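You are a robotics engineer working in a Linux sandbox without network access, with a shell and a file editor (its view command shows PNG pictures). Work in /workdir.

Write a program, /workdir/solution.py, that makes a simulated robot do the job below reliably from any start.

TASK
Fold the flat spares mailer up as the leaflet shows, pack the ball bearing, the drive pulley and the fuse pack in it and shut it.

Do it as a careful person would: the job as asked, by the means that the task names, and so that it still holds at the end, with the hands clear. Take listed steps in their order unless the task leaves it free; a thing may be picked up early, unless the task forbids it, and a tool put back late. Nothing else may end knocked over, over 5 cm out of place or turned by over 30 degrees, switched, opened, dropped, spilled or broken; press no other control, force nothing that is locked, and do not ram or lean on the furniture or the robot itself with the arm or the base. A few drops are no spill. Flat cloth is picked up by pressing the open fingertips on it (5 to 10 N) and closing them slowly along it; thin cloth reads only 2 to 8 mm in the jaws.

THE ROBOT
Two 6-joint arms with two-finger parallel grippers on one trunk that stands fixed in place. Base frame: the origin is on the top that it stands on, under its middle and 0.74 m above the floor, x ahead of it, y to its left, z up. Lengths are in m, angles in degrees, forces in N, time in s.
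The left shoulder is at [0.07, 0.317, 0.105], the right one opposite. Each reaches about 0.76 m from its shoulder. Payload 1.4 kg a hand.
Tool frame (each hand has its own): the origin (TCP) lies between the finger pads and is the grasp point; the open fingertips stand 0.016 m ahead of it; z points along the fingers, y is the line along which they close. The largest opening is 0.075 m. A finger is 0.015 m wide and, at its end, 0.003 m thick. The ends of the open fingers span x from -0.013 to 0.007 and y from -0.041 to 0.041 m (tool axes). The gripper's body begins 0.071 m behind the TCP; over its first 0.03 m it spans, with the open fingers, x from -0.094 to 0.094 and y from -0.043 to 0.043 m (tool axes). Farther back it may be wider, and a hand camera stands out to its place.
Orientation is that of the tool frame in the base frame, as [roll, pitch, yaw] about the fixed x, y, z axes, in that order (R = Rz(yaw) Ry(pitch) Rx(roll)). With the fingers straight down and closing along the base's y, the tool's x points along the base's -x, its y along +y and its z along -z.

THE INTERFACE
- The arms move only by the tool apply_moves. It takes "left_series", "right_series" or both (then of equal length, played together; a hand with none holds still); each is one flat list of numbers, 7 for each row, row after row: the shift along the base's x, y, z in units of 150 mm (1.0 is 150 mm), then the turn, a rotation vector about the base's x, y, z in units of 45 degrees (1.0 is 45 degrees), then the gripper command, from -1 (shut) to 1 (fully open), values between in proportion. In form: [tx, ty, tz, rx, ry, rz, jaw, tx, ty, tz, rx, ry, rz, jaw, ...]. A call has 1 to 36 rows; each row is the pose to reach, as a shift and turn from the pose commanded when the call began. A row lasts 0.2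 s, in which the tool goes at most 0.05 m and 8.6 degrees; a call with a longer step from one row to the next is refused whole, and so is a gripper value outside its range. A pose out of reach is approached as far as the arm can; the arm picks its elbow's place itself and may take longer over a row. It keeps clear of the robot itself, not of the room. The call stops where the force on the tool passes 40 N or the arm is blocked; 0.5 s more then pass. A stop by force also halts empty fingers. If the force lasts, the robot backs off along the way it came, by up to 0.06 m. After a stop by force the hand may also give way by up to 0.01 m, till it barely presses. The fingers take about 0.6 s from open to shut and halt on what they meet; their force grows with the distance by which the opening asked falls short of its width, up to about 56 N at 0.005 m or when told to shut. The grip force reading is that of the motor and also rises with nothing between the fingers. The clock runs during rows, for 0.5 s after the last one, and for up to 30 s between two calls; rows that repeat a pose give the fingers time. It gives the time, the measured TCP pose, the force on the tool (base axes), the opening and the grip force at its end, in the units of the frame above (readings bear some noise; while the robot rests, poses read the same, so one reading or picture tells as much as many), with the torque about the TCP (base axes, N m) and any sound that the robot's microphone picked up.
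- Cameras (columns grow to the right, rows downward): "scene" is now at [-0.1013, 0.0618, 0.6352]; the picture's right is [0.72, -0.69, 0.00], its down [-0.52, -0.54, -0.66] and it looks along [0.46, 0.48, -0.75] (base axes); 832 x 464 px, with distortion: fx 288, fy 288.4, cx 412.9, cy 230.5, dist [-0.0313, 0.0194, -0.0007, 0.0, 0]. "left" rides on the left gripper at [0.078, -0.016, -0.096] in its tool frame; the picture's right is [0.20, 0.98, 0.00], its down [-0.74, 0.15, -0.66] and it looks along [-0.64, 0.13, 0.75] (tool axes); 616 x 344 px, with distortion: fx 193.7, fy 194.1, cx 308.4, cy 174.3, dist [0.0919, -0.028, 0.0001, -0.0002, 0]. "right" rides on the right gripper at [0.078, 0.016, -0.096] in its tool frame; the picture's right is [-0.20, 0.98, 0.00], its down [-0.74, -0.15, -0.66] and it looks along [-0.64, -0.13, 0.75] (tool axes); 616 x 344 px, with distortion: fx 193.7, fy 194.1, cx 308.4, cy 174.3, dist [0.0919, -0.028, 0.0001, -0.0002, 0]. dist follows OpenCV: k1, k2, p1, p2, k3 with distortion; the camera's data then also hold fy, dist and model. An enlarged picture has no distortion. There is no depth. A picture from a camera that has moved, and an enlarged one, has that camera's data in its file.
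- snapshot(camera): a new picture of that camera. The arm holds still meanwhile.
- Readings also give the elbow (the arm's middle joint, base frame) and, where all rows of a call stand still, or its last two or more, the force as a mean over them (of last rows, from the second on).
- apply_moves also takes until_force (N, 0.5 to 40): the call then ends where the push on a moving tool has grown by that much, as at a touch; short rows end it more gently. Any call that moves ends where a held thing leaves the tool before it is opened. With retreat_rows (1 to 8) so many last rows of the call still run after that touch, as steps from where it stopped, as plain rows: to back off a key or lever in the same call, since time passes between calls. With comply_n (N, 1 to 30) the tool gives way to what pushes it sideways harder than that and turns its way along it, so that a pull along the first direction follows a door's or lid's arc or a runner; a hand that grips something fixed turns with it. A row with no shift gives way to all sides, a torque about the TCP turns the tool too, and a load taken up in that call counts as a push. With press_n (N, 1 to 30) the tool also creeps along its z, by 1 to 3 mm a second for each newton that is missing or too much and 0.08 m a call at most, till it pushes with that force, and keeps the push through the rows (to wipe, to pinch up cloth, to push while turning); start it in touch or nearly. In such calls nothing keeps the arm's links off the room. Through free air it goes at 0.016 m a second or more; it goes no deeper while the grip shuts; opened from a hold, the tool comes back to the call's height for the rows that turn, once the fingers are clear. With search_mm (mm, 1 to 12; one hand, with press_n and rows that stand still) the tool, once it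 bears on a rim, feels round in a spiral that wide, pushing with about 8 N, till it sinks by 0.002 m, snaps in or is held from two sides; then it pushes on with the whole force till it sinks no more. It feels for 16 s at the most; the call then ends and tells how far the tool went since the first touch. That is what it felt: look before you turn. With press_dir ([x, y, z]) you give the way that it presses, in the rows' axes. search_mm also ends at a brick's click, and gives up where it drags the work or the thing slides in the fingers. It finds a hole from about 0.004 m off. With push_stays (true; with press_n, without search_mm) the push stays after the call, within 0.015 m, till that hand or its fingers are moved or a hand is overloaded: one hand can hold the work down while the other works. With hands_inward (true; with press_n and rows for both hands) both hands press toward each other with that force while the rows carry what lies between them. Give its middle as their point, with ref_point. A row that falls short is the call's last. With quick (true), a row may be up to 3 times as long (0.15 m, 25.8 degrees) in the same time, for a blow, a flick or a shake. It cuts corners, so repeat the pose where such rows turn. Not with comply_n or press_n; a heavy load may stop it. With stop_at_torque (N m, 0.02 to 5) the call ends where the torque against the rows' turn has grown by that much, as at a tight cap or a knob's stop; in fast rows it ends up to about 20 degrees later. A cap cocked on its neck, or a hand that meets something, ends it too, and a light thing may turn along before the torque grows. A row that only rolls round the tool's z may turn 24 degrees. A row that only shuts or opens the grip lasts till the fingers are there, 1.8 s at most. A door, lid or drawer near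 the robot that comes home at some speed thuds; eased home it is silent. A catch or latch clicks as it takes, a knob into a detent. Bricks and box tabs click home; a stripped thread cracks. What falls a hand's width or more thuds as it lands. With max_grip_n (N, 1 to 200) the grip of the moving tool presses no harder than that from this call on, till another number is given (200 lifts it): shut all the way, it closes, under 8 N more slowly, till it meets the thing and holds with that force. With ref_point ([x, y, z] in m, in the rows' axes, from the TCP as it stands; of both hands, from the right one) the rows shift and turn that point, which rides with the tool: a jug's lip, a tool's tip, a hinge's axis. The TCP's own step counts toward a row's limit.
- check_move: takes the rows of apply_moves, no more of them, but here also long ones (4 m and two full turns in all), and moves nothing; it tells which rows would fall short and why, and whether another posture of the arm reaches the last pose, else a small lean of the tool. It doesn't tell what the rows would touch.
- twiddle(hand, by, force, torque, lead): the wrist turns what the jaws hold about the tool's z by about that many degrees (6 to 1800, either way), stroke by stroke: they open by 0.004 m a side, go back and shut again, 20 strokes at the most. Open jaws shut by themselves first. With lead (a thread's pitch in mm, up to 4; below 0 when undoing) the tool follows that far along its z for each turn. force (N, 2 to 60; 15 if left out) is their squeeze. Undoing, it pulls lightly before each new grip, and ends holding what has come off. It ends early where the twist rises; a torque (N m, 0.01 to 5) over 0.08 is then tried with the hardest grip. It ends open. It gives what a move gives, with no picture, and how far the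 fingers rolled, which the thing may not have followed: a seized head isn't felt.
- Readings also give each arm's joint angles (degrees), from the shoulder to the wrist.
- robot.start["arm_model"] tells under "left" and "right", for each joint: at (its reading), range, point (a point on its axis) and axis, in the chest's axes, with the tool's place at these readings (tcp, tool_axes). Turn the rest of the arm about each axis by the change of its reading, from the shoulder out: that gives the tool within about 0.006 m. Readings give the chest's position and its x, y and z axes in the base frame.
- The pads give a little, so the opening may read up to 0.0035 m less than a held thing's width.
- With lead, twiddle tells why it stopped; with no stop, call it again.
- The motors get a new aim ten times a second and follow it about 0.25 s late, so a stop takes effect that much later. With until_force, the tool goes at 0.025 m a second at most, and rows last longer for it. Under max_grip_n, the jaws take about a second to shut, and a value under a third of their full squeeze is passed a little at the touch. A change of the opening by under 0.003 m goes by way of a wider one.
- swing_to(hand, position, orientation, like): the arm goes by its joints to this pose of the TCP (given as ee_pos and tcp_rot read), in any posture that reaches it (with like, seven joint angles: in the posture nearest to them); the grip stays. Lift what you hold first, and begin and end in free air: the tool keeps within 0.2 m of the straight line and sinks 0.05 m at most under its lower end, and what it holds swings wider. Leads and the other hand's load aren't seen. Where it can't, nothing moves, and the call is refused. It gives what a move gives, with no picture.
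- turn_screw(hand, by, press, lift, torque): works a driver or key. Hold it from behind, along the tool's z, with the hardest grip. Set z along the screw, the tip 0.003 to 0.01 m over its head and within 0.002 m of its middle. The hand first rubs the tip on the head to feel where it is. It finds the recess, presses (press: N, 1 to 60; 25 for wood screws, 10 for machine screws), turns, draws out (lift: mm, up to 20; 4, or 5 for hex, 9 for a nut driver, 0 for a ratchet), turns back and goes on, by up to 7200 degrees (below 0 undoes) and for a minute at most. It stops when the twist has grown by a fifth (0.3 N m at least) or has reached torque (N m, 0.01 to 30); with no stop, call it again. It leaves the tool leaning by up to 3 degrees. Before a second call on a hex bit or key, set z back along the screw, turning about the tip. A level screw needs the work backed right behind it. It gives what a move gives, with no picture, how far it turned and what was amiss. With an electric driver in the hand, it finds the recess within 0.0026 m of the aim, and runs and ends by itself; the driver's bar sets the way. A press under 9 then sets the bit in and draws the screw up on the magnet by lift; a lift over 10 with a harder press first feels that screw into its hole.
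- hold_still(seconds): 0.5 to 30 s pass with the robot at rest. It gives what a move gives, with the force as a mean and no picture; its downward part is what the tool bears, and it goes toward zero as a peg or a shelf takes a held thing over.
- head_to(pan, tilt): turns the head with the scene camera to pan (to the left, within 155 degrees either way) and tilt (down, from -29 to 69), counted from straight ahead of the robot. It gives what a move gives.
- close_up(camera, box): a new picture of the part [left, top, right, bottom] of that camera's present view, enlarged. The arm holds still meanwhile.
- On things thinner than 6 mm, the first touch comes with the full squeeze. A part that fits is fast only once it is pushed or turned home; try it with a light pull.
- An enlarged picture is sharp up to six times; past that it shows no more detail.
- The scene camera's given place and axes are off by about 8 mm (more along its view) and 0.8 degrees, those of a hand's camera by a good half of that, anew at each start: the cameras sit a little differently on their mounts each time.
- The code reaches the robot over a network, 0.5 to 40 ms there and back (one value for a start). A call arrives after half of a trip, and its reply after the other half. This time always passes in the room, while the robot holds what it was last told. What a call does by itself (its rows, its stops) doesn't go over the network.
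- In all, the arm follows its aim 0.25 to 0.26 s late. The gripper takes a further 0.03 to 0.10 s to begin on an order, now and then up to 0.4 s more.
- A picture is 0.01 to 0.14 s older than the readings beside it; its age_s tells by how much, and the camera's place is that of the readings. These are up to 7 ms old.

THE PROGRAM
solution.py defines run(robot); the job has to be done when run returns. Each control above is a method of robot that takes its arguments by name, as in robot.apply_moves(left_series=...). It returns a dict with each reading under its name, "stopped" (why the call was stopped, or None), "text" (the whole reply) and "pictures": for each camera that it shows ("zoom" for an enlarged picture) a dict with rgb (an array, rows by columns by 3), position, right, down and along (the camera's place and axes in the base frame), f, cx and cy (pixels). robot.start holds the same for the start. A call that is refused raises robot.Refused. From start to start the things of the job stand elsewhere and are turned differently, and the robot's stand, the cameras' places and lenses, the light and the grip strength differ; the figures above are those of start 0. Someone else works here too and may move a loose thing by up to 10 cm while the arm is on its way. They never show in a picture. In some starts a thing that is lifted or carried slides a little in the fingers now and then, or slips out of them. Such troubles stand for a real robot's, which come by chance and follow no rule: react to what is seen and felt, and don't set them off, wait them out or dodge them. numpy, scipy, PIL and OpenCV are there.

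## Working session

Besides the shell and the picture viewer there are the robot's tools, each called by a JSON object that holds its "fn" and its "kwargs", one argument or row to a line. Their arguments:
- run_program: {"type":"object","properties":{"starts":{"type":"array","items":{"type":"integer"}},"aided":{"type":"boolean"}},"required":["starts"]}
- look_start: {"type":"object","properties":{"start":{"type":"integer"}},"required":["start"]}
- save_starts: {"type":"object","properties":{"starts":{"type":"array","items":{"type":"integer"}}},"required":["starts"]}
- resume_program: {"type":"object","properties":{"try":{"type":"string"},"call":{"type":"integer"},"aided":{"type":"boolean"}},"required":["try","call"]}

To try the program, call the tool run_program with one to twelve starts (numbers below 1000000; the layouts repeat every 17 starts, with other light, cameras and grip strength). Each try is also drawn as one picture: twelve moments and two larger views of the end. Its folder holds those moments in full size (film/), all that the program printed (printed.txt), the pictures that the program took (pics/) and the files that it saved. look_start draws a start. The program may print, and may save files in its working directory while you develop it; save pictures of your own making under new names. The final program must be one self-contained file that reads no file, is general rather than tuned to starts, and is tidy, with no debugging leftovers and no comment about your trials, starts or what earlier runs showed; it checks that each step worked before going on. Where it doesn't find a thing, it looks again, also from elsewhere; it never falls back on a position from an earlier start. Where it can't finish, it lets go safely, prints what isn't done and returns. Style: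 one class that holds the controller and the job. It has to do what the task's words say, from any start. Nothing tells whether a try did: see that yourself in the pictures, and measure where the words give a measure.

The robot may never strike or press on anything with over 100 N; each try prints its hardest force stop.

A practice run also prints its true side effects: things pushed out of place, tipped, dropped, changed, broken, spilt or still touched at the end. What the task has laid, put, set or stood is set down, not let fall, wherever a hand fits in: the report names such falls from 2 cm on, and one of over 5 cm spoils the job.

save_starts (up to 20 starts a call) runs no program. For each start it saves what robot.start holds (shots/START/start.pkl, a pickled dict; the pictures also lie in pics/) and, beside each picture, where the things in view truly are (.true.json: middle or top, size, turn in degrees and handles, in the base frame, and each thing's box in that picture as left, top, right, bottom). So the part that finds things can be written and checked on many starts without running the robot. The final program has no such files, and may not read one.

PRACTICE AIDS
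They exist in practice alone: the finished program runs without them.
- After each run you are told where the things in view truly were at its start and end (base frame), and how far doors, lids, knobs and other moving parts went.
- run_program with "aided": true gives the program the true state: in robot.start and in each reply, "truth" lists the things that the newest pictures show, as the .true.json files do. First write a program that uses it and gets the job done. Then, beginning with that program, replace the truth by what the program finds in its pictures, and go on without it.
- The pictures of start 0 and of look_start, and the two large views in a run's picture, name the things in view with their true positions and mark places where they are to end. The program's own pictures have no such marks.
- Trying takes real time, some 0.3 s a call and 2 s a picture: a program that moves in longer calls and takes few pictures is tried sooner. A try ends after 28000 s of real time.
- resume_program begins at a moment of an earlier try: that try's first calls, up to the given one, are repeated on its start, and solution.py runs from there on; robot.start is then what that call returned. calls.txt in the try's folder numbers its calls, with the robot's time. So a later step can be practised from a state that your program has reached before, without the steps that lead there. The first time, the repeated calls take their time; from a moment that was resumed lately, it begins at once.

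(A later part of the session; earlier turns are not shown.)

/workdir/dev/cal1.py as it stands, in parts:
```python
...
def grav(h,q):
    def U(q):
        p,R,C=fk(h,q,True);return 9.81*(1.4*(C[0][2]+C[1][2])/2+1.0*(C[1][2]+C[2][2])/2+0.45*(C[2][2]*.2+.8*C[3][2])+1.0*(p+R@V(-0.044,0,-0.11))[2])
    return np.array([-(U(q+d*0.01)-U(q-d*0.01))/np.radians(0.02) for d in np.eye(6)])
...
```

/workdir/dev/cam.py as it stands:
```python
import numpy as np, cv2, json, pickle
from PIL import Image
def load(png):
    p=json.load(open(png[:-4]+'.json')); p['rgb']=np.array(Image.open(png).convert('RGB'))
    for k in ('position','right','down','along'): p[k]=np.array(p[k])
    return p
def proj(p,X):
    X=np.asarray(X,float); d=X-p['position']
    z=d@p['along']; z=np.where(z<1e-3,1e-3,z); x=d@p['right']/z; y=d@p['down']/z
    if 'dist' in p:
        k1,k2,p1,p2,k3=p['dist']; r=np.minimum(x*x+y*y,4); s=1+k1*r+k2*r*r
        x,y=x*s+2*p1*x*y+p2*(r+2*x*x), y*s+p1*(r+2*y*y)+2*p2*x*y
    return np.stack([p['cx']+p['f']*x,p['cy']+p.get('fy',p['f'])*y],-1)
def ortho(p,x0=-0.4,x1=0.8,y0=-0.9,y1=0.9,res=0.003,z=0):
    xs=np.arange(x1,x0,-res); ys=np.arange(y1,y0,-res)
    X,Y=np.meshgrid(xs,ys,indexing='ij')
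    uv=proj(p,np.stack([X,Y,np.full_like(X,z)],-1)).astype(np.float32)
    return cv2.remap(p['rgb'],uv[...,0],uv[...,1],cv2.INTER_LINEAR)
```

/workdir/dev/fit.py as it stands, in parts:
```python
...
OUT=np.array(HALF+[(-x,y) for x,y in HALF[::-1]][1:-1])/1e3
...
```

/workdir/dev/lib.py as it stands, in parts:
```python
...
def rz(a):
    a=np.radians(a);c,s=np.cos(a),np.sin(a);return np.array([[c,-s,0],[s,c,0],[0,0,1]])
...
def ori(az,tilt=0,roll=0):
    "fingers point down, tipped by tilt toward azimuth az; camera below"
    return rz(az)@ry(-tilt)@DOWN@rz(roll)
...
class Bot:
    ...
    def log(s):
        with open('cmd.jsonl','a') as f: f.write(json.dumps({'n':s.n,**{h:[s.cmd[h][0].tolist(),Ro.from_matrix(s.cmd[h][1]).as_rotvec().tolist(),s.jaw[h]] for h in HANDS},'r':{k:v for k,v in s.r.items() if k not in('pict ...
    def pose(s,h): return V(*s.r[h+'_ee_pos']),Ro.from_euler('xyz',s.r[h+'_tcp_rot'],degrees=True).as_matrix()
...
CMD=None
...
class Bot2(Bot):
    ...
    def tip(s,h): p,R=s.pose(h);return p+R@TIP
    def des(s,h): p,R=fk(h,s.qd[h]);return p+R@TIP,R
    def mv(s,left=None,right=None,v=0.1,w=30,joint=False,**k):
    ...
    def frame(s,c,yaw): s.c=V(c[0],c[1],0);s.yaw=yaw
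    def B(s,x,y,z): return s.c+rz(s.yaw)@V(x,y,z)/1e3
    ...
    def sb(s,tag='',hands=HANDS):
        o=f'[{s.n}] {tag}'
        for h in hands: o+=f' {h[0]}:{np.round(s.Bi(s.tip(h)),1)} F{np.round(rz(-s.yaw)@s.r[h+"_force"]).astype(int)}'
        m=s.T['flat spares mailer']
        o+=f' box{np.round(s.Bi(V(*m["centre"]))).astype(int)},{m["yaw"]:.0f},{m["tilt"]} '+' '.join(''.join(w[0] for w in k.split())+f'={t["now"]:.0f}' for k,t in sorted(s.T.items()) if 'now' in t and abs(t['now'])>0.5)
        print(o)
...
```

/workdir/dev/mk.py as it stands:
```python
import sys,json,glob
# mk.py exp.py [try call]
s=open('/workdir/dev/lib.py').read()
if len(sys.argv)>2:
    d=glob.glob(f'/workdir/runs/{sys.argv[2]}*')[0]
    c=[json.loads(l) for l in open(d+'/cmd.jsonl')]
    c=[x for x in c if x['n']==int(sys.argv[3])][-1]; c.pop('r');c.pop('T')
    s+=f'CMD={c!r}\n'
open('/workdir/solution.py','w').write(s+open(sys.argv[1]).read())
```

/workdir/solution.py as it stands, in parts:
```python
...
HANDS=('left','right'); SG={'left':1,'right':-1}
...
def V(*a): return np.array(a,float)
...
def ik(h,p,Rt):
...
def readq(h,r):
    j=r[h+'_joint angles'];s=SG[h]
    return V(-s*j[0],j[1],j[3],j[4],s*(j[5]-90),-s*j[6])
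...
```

View /workdir/view/a.png

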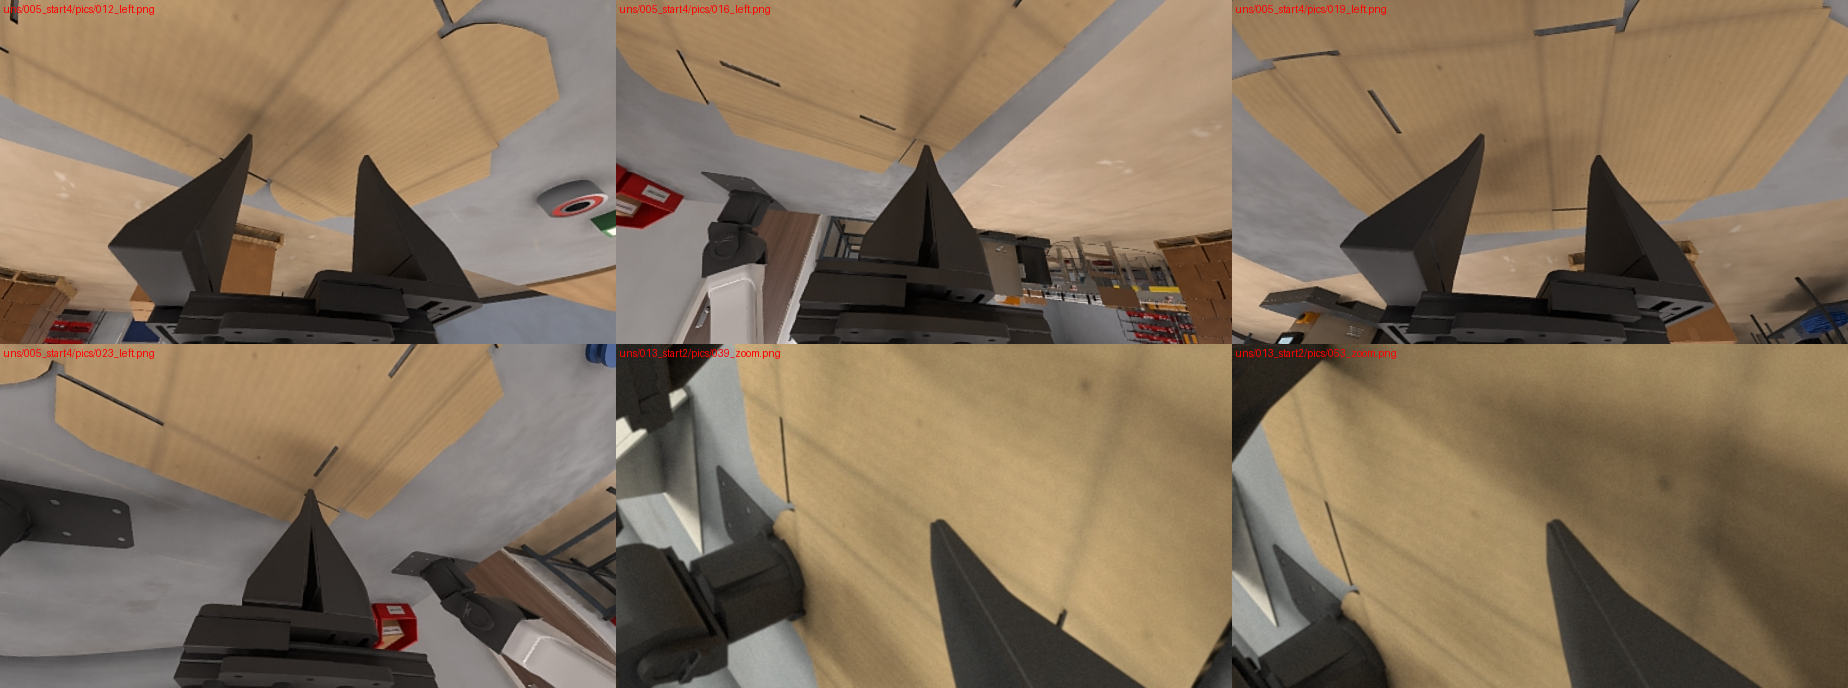

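```bash
cd /workdir && cat > dev/fr.py <<'E'
from cal1 import *
for s in (11,4,10):
    L=[json.loads(l) for l in open(f'runs/005_start{s}/cmd.jsonl')]
    for h in HANDS:
        rows=[];qp=None
        for l in L:
            qc=ik(h,V(*l[h][0]),Ro.from_rotvec(l[h][1]).as_matrix());r=l['r'];q=readq(h,r)
            if qp is not None and abs(qc-qp).max()>1: rows.append((qc-qp,qc-q,grav(h,q)))
            qp=qc
        d,e,g=map(np.array,zip(*rows));o=f'{s} {h} n={len(d)}'
        for j in range(6):
            k=abs(d[:,j])>3;sg=np.sign(d[k,j]);A=np.c_[sg,sg*abs(g[k,j]),g[k,j],np.ones(k.sum())]
            x=np.linalg.solve(A.T@A+1e-3*np.eye(4),A.T@e[k,j]);o+=f'\n   j{j+1} plain {np.mean(sg*e[k,j]):.2f}±{np.std(sg*e[k,j]):.2f} {x} {np.std(A@x-e[k,j]):.2f}' if s==4 else f' | {np.mean(sg*e[k,j]):.2f}±{np.std(sg*e[k,j]):.2f}>{np.std(A@x-e[k,j]):.2f}'
        print(o)
E
python3 dev/fr.py; sed -n '/^def run/,$p' runs/005_start4/solution.py; python3 - <<'E'
import json
L=[json.loads(l) for l in open('/workdir/runs/013_start2/cmd.jsonl')]
print(L[-1]['r']); 
for k in ('flat spares mailer','left side','inside'): print(L[-1]['T'].get(k))
E
```

```text
11 left n=15 | 0.45±0.15>0.14 | 0.99±0.37>0.15 | 0.89±0.36>0.25 | 0.70±0.36>0.28 | 0.83±0.16>0.10 | 0.87±0.21>0.21
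11 right n=15 | 0.28±0.26>0.20 | 1.53±0.31>0.19 | 1.45±0.69>0.42 | 1.16±0.34>0.27 | 0.68±0.16>0.07 | 0.76±0.24>0.19
4 left n=15
   j1 plain 0.40±0.24 [0.38 0.   0.   0.07] 0.23
   j2 plain 0.95±0.31 [ 0.12  0.17  0.04 -0.37] 0.23
   j3 plain 1.02±0.33 [ 4.13 -0.61 -0.16  0.6 ] 0.23
   j4 plain 0.74±0.32 [ 0.74  0.36  1.12 -0.37] 0.25
   j5 plain 0.74±0.15 [ 0.69  0.34 -0.5   0.02] 0.14
   j6 plain 0.65±0.19 [ 0.66  0.   -0.    0.05] 0.18
4 right n=15
   j1 plain 0.26±0.19 [0.26 0.   0.   0.04] 0.18
   j2 plain 1.28±0.44 [ 0.7   0.07 -0.12  0.84] 0.32
   j3 plain 0.84±0.70 [-2.85  0.72 -0.51  2.77] 0.67
   j4 plain 0.86±0.58 [ 1.33 -1.25 -1.85  0.62] 0.40
   j5 plain 0.68±0.20 [ 0.78 -0.81  1.89  0.04] 0.19
   j6 plain 0.74±0.17 [0.74 0.   0.   0.05] 0.17
10 left n=15 | 0.35±0.16>0.16 | 0.71±0.27>0.20 | 0.97±0.25>0.22 | 0.82±0.30>0.25 | 0.69±0.08>0.08 | 0.66±0.18>0.17
10 right n=15 | 0.08±0.15>0.15 | 1.20±0.50>0.38 | 0.45±1.00>0.81 | 0.59±0.39>0.33 | 0.69±0.17>0.17 | 0.78±0.25>0.23
def run(robot):
    b=Bot(robot,CMD); t0=time.time()
    m=b.T['flat spares mailer'];c=V(*m['centre'][:2],0);yaw=m['yaw'];B=lambda x,y,z:c+rz(yaw)@V(x,y,z)
    b.go(left=b.jrows('left',V(0.33,0.42,0.2),ori(25,20)))
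    b.call('head_to',pan=float(np.degrees(np.arctan2(c[1],c[0]+0.14))),tilt=58)
    b.zoom(B(0,0.055,0),0.45)
    for y in (-0.1,0.06,0.2):
        for x in (-0.07,0.07): b.zoom(B(x,y,0),0.2)
    rng=np.random.default_rng(1)
    home={h:b.cmd[h] for h in HANDS}
    for h in HANDS:
        k=0
        while k<14:
            p=B(rng.uniform(-0.12,0.12),rng.uniform(-0.1,0.1),rng.uniform(0.05,0.12));d=p-V(0.06,0.3*SG[h],0)
            R=ori(np.degrees(np.arctan2(d[1],d[0]))+rng.uniform(-40,40),rng.uniform(0,35),rng.uniform(-90,90))
            if margin(h,p,R)<5: continue
            k+=1
            b.go(**{h:b.jrows(h,p,R,[0,0.075][k%2])+[(None,None,None,2)]})
            print(h,b.n,np.round(ik(h,*b.pose(h))-ik(h,p,R),2))
            b.snap(h); b.zoom(B(0,0.03,0.02),0.4)
        b.go(**{h:b.jrows(h,*home[h])})
    print(time.time()-t0)
{'stopped': None, 'clock': 57.9, 'left_ee_pos': [0.2604, 0.2548, 0.0177], 'left_tcp_rot': [179.7, 7.8, 153.9], 'left_force': [0.9, 0.6, 23.0], 'left_mean force': [0.88, 0.34, 23.53], 'left_moment': [0.08, 0.09, -0.01], 'left_opening': 0.0, 'left_grip_force': 43.8, 'left_joint angles': [14.2, -7.3, 0.0, 135.6, 44.0, 88.7, -11.8], 'left_elbow': [0.047, 0.3027, 0.3671], 'right_ee_pos': [0.2658, 0.0865, 0.0951], 'right_tcp_rot': [-121.8, 0.1, 3.2], 'right_force': [1.2, 3.1, -1.4], 'right_mean force': [2.19, 4.8, -1.57], 'right_moment': [0.04, -0.08, -0.1], 'right_opening': 0.075, 'right_grip_force': 0.1, 'right_joint angles': [55.1, 1.8, 0.0, 135.7, -9.3, 58.4, -112.4], 'right_elbow': [0.0761, -0.2769, 0.3689], 'chest position': [-0.0, -0.0, 0.1049], 'chest axes': [[1.0, 0.0, 0.0002], [0.0, 1.0, 0.0002], [-0.0002, -0.0002, 1.0]], 'head pan, tilt': [15.1, 50.6]}
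{'name': 'flat spares mailer', 'centre': [0.255, 0.202, 0.002], 'size': [0.183, 0.138, 0.003], 'yaw': 95.0, 'tilt': 0, 'foot_top_z': [0.0, 0.003]}
{'name': 'flat spares mailer left side', 'centre': [0.264, 0.087, 0.006], 'moves': 'turns', 'axis': [-1.0, -0.08, 0.0], 'pivot': [0.262, 0.111, 0.002], 'now': 11.1, 'shut_open': [90.0, 0.0]}
{'name': 'flat spares mailer inside', 'top': [0.253, 0.202, 0.003], 'size': [0.156, 0.101], 'yaw': 95.0}
```

```bash
cd /workdir && cat > dev/e6.py <<'E'
def run(robot):
    b=Bot2(robot,CMD);m=b.T['flat spares mailer'];b.frame(m['centre'],m['yaw']);B=b.B;D=b.D;yaw=b.yaw;h='left'
    p,R=b.des(h);b.mv(left=W(p=V(p[0],p[1],.14)))
    for (x,y,N) in ((0,-20,10),(0,-20,5),(-110,-62,6)):
        m=b.T['flat spares mailer'];b.frame(m['centre'],m['yaw'])
        ro=0 if x==0 else -90
        b.mv(left=W(p=B(x,y,50),R=ori(b.yaw-90+ro,0),j=0.075),joint=True)
        b.mv(left=W(p=B(x,y,-15)),v=0.025,until_force=8);p=b.tip(h);b.sb('touch',[h]);R=ori(b.yaw-90+ro,0)
        b.mv(left=W(p=p,R=R,F=V(0,0,-N)));b.sb('press',[h])
        p=p+V(0,-.06,0);b.mv(left=W(p=p),v=0.04);b.sb('drag',[h])
        b.mv(left=W(R=rz(25)@R),w=15);b.sb('turn',[h])
        b.mv(left=W(R=R),w=15);b.sb('turn',[h])
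        p=p+V(0.04,0.04,0);b.mv(left=W(p=p),v=0.04);b.sb('drag',[h])
        b.mv(left=W(p=p+V(0,0,.05),F=V(0,0,0)))
E
python3 dev/mk.py dev/e6.py
```

```text
(no output)
```

{"fn": "run_program", "kwargs": {
  "starts": [2,9],
  "aided": true
}}

```text
start 2: the program ran to its end; ended at 54 s after 25 calls; force stops 0; side effects: none; picture: runs/016_start2/film.png
truly, at the start (base frame, m): flat spares mailer middle [0.254, 0.2, 0.002], turned 94.0 degrees; ball bearing middle [0.405, 0.453, 0.009], turned 162.0 degrees; flat spares mailer inside top [0.252, 0.199, 0.003], turned 94.0 degrees; drive pulley middle [0.432, -0.058, 0.009], turned 132.0 degrees; fuse pack middle [0.292, 0.459, 0.009], turned -107.0 degrees; leaflet middle [0.094, 0.65, 0.133], turned 77.0 degrees; flat spares mailer right side middle [0.245, 0.315, 0.002], turned to 0.0 degrees (shut 90.0, open 0.0); flat spares mailer right back ear middle [0.153, 0.308, 0.002], turned to 0.0 degrees (shut 90.0, open 0.0); flat spares mailer right front ear middle [0.34, 0.322, 0.002], turned to -0.0 degrees (shut 90.0, open 0.0); flat spares mailer right lid wing middle [0.062, 0.291, 0.002], turned to 0.0 degrees (shut 90.0, open 0.0); flat spares mailer left front ear middle [0.357, 0.091, 0.002], turned to -0.0 degrees (shut 90.0, open 0.0); flat spares mailer left side middle [0.262, 0.084, 0.002], turned to 0.0 degrees (shut 90.0, open 0.0); flat spares mailer back wall middle [0.161, 0.193, 0.002], turned to -0.0 degrees (shut 90.0, open 0.0)
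truly, at the end (base frame, m): flat spares mailer middle [0.312, 0.126, 0.002], turned 94.0 degrees; ball bearing middle [0.405, 0.453, 0.009], turned 162.0 degrees; flat spares mailer inside top [0.311, 0.126, 0.003], turned 94.0 degrees; drive pulley middle [0.432, -0.058, 0.009], turned 132.0 degrees; fuse pack middle [0.292, 0.459, 0.009], turned -107.0 degrees; flat spares mailer left front ear middle [0.416, 0.018, 0.002], turned to 0.0 degrees (shut 90.0, open 0.0); flat spares mailer left side middle [0.321, 0.011, 0.002], turned to -0.0 degrees (shut 90.0, open 0.0); flat spares mailer front wall middle [0.405, 0.133, 0.002], turned to 0.0 degrees (shut 90.0, open 0.0); flat spares mailer wall top middle [0.433, 0.136, 0.002], turned to 0.0 degrees (shut 90.0, open 0.0); flat spares mailer inner wall middle [0.459, 0.138, 0.002], turned to 0.0 degrees (shut 90.0, open 0.0); flat spares mailer left back ear middle [0.229, 0.004, 0.002], turned to 0.1 degrees (shut 90.0, open 0.0); flat spares mailer back wall middle [0.219, 0.119, 0.002], turned to -0.0 degrees (shut 90.0, open 0.0); flat spares mailer right front ear middle [0.398, 0.249, 0.002], turned to 0.0 degrees (shut 90.0, open 0.0); flat spares mailer right side middle [0.303, 0.241, 0.002], turned to 0.1 degrees (shut 90.0, open 0.0); flat spares mailer left lid wing middle [0.137, 0.007, 0.002], turned to 0.2 degrees (shut 90.0, open 0.0); flat spares mailer lid middle [0.132, 0.112, 0.002], turned to 0.0 degrees (shut 90.0, open 0.0)
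truly, parts that move: flat spares mailer right side turns from 90 (shut) to 0 (open) degrees: 0 at the start, 0 to 0.1 on the way, 0.1 at the end; flat spares mailer right back ear turns from 90 (shut) to 0 (open) degrees: 0 at the start, 0 to 0.2 on the way, 0.2 at the end; flat spares mailer right front ear turns from 90 (shut) to 0 (open) degrees: -0 at the start, -0 to -0 on the way, 0 at the end; flat spares mailer right lid wing turns from 90 (shut) to 0 (open) degrees: 0 at the start, 0 to 0 on the way, 0 at the end; flat spares mailer left front ear turns from 90 (shut) to 0 (open) degrees: -0 at the start, -0 to 0.1 on the way, 0 at the end; flat spares mailer left side turns from 90 (shut) to 0 (open) degrees: 0 at the start, 0 to 0.2 on the way, -0 at the end; flat spares mailer back wall turns from 90 (shut) to 0 (open) degrees: -0 at the start, -0 to -0 on the way, -0 at the end; flat spares mailer front wall turns from 90 (shut) to 0 (open) degrees: -0 at the start, -0 to -0 on the way, 0 at the end
  !! margin left 0.1 2 [62.2    24.0755 68.7268 87.8777  0.5    61.5   ]
  STOP stopped in row 13 (left hand): the force on the tool changed by as much as was asked; the 
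[3] touch l:[ -0.7 -16.3   4. ] F[ 2 -1  2] box[0 0 2],94,0 
[4] press l:[ -0.8 -16.4   3.5] F[ 1 -5 11] box[0 0 2],94,0 
[5] drag l:[-36.9 -11.3   6.6] F[ 8  2 13] box[-31   3   2],92,0 
[6] turn l:[-38.3   2.4   7. ] F[ 3 -1 15] box[-32   3   2],92,0 
[7] turn l:[-39.  -10.1   6.5] F[ 7 -1 13] box[-32   3   2],92,0 
[8] drag l:[-28.1 -27.6   2.9] F[0 9 8] box[-28  -7   2],93,0 
  STOP stopped in row 12 (left hand): the force on the tool changed by as much as was asked; the 
[11] touch l:[  1.3 -16.1   4.6] F[1 0 3] box[0 0 2],93,0 
[12] press l:[  1.3 -16.2   4.2] F[-2 -3  5] box[0 0 2],93,0 
[13] drag l:[-49.7  -9.6   5.6] F[6 3 5] box[-39   4   2],90,0 
[14] turn l:[-52.9   2.3   6. ] F[-2 -2  6] box[-40   4   2],90,0 
[15] turn l:[-52.4 -10.    5.2] F[5 3 5] box[-40   4   2],90,0 
[16] drag l:[-26.7 -45.3   3.3] F[1 7 1] box[-24 -19   2],93,0 
  STOP stopped in row 14 (left hand): the force on the tool changed by as much as was asked; the 
[19] touch l:[-110.3  -57.7    3.3] F[4 3 0] box[0 0 2],93,0 
[20] press l:[-110.8  -56.9    2.2] F[6 3 5] box[0 0 2],93,0 
[21] drag l:[-149.1  -53.1    2.4] F[9 4 5] box[-26  -3   2],91,0 
[22] turn l:[-149.8  -49.5    3.5] F[6 4 5] box[-39  -5   2],90,0 
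[23] turn l:[-165.2  -53.7    3.2] F[-5 -4  8] box[-40  -5   2],90,0 
[24] drag l:[-141.7  -89.3    2.5] F[-6  0  8] box[-28 -23   2],94,0

start 9: the program ran to its end; ended at 53 s after 25 calls; force stops 0; side effects: none; picture: runs/016_start9/film.png
truly, at the start (base frame, m): flat spares mailer middle [0.214, 0.222, 0.002], turned 77.0 degrees; ball bearing middle [0.241, 0.473, 0.009], turned -59.0 degrees; flat spares mailer inside top [0.212, 0.222, 0.003], turned 77.0 degrees; drive pulley middle [0.399, 0.029, 0.009], turned 111.0 degrees; fuse pack middle [0.333, 0.463, 0.009], turned -168.0 degrees; leaflet middle [-0.007, 0.663, 0.133], turned 85.0 degrees; flat spares mailer right back ear middle [0.151, 0.355, 0.002], turned to 0.0 degrees (shut 90.0, open 0.0); flat spares mailer right lid wing middle [0.059, 0.366, 0.002], turned to 0.0 degrees (shut 90.0, open 0.0); flat spares mailer right side middle [0.241, 0.334, 0.002], turned to 0.0 degrees (shut 90.0, open 0.0); flat spares mailer right front ear middle [0.333, 0.312, 0.002], turned to -0.0 degrees (shut 90.0, open 0.0); flat spares mailer back wall middle [0.123, 0.243, 0.002], turned to -0.0 degrees (shut 90.0, open 0.0); flat spares mailer lid middle [0.038, 0.264, 0.002], turned to -0.0 degrees (shut 90.0, open 0.0); flat spares mailer left front ear middle [0.28, 0.087, 0.002], turned to -0.0 degrees (shut 90.0, open 0.0); flat spares mailer lid flap middle [-0.044, 0.283, 0.002], turned to 0.0 degrees (shut 90.0, open 0.0)
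truly, at the end (base frame, m): flat spares mailer middle [0.267, 0.157, 0.002], turned 81.0 degrees; ball bearing middle [0.241, 0.473, 0.009], turned -59.0 degrees; flat spares mailer inside top [0.266, 0.158, 0.003], turned 81.0 degrees; drive pulley middle [0.423, 0.013, 0.009], turned 115.0 degrees; fuse pack middle [0.333, 0.463, 0.009], turned -168.0 degrees; flat spares mailer left front ear middle [0.343, 0.028, 0.002], turned to 0.1 degrees (shut 90.0, open 0.0); flat spares mailer left side middle [0.249, 0.043, 0.002], turned to -0.0 degrees (shut 90.0, open 0.0); flat spares mailer front wall middle [0.359, 0.143, 0.002], turned to 0.0 degrees (shut 90.0, open 0.0); flat spares mailer wall top middle [0.386, 0.138, 0.002], turned to 0.0 degrees (shut 90.0, open 0.0); flat spares mailer inner wall middle [0.413, 0.134, 0.002], turned to 0.0 degrees (shut 90.0, open 0.0); flat spares mailer left back ear middle [0.157, 0.058, 0.002], turned to 0.2 degrees (shut 90.0, open 0.0); flat spares mailer back wall middle [0.175, 0.172, 0.002], turned to -0.0 degrees (shut 90.0, open 0.0); flat spares mailer right front ear middle [0.379, 0.256, 0.002], turned to 0.1 degrees (shut 90.0, open 0.0); flat spares mailer right side middle [0.286, 0.272, 0.002], turned to 0.2 degrees (shut 90.0, open 0.0); flat spares mailer left lid wing middle [0.069, 0.083, 0.002], turned to 0.2 degrees (shut 90.0, open 0.0); flat spares mailer lid middle [0.088, 0.186, 0.002], turned to 0.0 degrees (shut 90.0, open 0.0)
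truly, parts that move: flat spares mailer right back ear turns from 90 (shut) to 0 (open) degrees: 0 at the start, 0 to 0.3 on the way, 0.3 at the end; flat spares mailer right lid wing turns from 90 (shut) to 0 (open) degrees: 0 at the start, 0 to 0 on the way, 0 at the end; flat spares mailer right side turns from 90 (shut) to 0 (open) degrees: 0 at the start, 0 to 0.2 on the way, 0.2 at the end; flat spares mailer right front ear turns from 90 (shut) to 0 (open) degrees: -0 at the start, -0 to 0.1 on the way, 0.1 at the end; flat spares mailer back wall turns from 90 (shut) to 0 (open) degrees: -0 at the start, -0 to -0 on the way, -0 at the end; flat spares mailer lid turns from 90 (shut) to 0 (open) degrees: -0 at the start, -0 to -0 on the way, 0 at the end; flat spares mailer left front ear turns from 90 (shut) to 0 (open) degrees: -0 at the start, -0 to 0.1 on the way, 0.1 at the end; flat spares mailer lid flap turns from 90 (shut) to 0 (open) degrees: 0 at the start, 0 to 0 on the way, 0 at the end
  !! margin left 0.5 2 [62.3    23.9664 68.8732 87.5404  0.6    61.4   ]
  STOP stopped in row 12 (left hand): the force on the tool changed by as much as was asked; the 
[3] touch l:[ -2.7 -16.4   4.4] F[0 0 1] box[0 0 2],77,0 
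[4] press l:[ -2.7 -16.8   3.9] F[ 2 -4  9] box[0 0 2],77,0 
[5] drag l:[-39.2 -22.3   7.9] F[ 8  4 15] box[-35  -6   2],75,0 
[6] turn l:[-42.1  -7.5   7.8] F[ 2 -1 14] box[-36  -6   2],75,0 
[7] turn l:[-42.6 -21.4   7.7] F[ 6  2 13] box[-37  -6   2],75,0 
[8] drag l:[-18.4 -41.3   4.3] F[-4  8  9] box[-17 -21   2],77,0 
  STOP stopped in row 13 (left hand): the force on the tool changed by as much as was asked; the 
[11] touch l:[  2.5 -17.1   4.5] F[ 0 -2  2] box[0 0 2],77,0 
[12] press l:[  2.7 -16.9   4. ] F[-2 -5  5] box[0 0 2],77,0 
[13] drag l:[-46.7 -22.2   6. ] F[7 4 6] box[-43  -6   2],73,0 
[14] turn l:[-52.5 -14.7   4.7] F[-2 -3  5] box[-48 -11   2],74,0 
[15] turn l:[-52.7 -29.    4.8] F[5 2 4] box[-49 -11   2],74,0 
[16] drag l:[-14.6 -48.9   4.6] F[-2  6  3] box[-17 -27   2],76,0 
  STOP stopped in row 12 (left hand): the force on the tool changed by as much as was asked; the 
[19] touch l:[-111.3  -56.9    5.6] F[1 2 1] box[0 0 2],76,0 
[20] press l:[-111.7  -56.4    5.7] F[ 1 -1  6] box[0 0 2],76,0 
[21] drag l:[-144.6  -58.4    6. ] F[8 5 5] box[-27  -4   2],75,0 
[22] turn l:[-147.5  -58.1    7.7] F[7 7 6] box[-46  -5   2],77,0 
[23] turn l:[-161.8  -64.3    6.2] F[-5 -4  8] box[-46  -5   2],77,0 
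[24] drag l:[-131.9  -87.3    4.3] F[-7 -2  8] box[-21 -16   2],81,0
```

```bash
cd /workdir
cat > dev/o.py <<'E'
from fit import *
ims=[]
for s in range(17):
    p=pickle.load(open(f'shots/{s}/start.pkl','rb'))['pictures']['scene']
    for k in ('position','right','down','along'): p[k]=np.array(p[k])
    im=ortho(p,-0.15,0.7,-0.6,0.8,0.004).copy()
    P=OUT@rz(-90)[:2,:2].T+V(.235,.04)
    cv2.polylines(im,[np.c_[(0.8-P[:,1])/.004,(0.7-P[:,0])/.004].astype(np.int32)],True,(255,0,0))
    cv2.putText(im,str(s),(5,20),0,.6,(255,255,0),2);ims.append(im)
ims+=[ims[0]*0]*3
Image.fromarray(np.vstack([np.hstack(ims[i:i+5]) for i in range(0,20,5)])).save('view/a.png')
E
python3 dev/o.py
```

```text
(no output)
```

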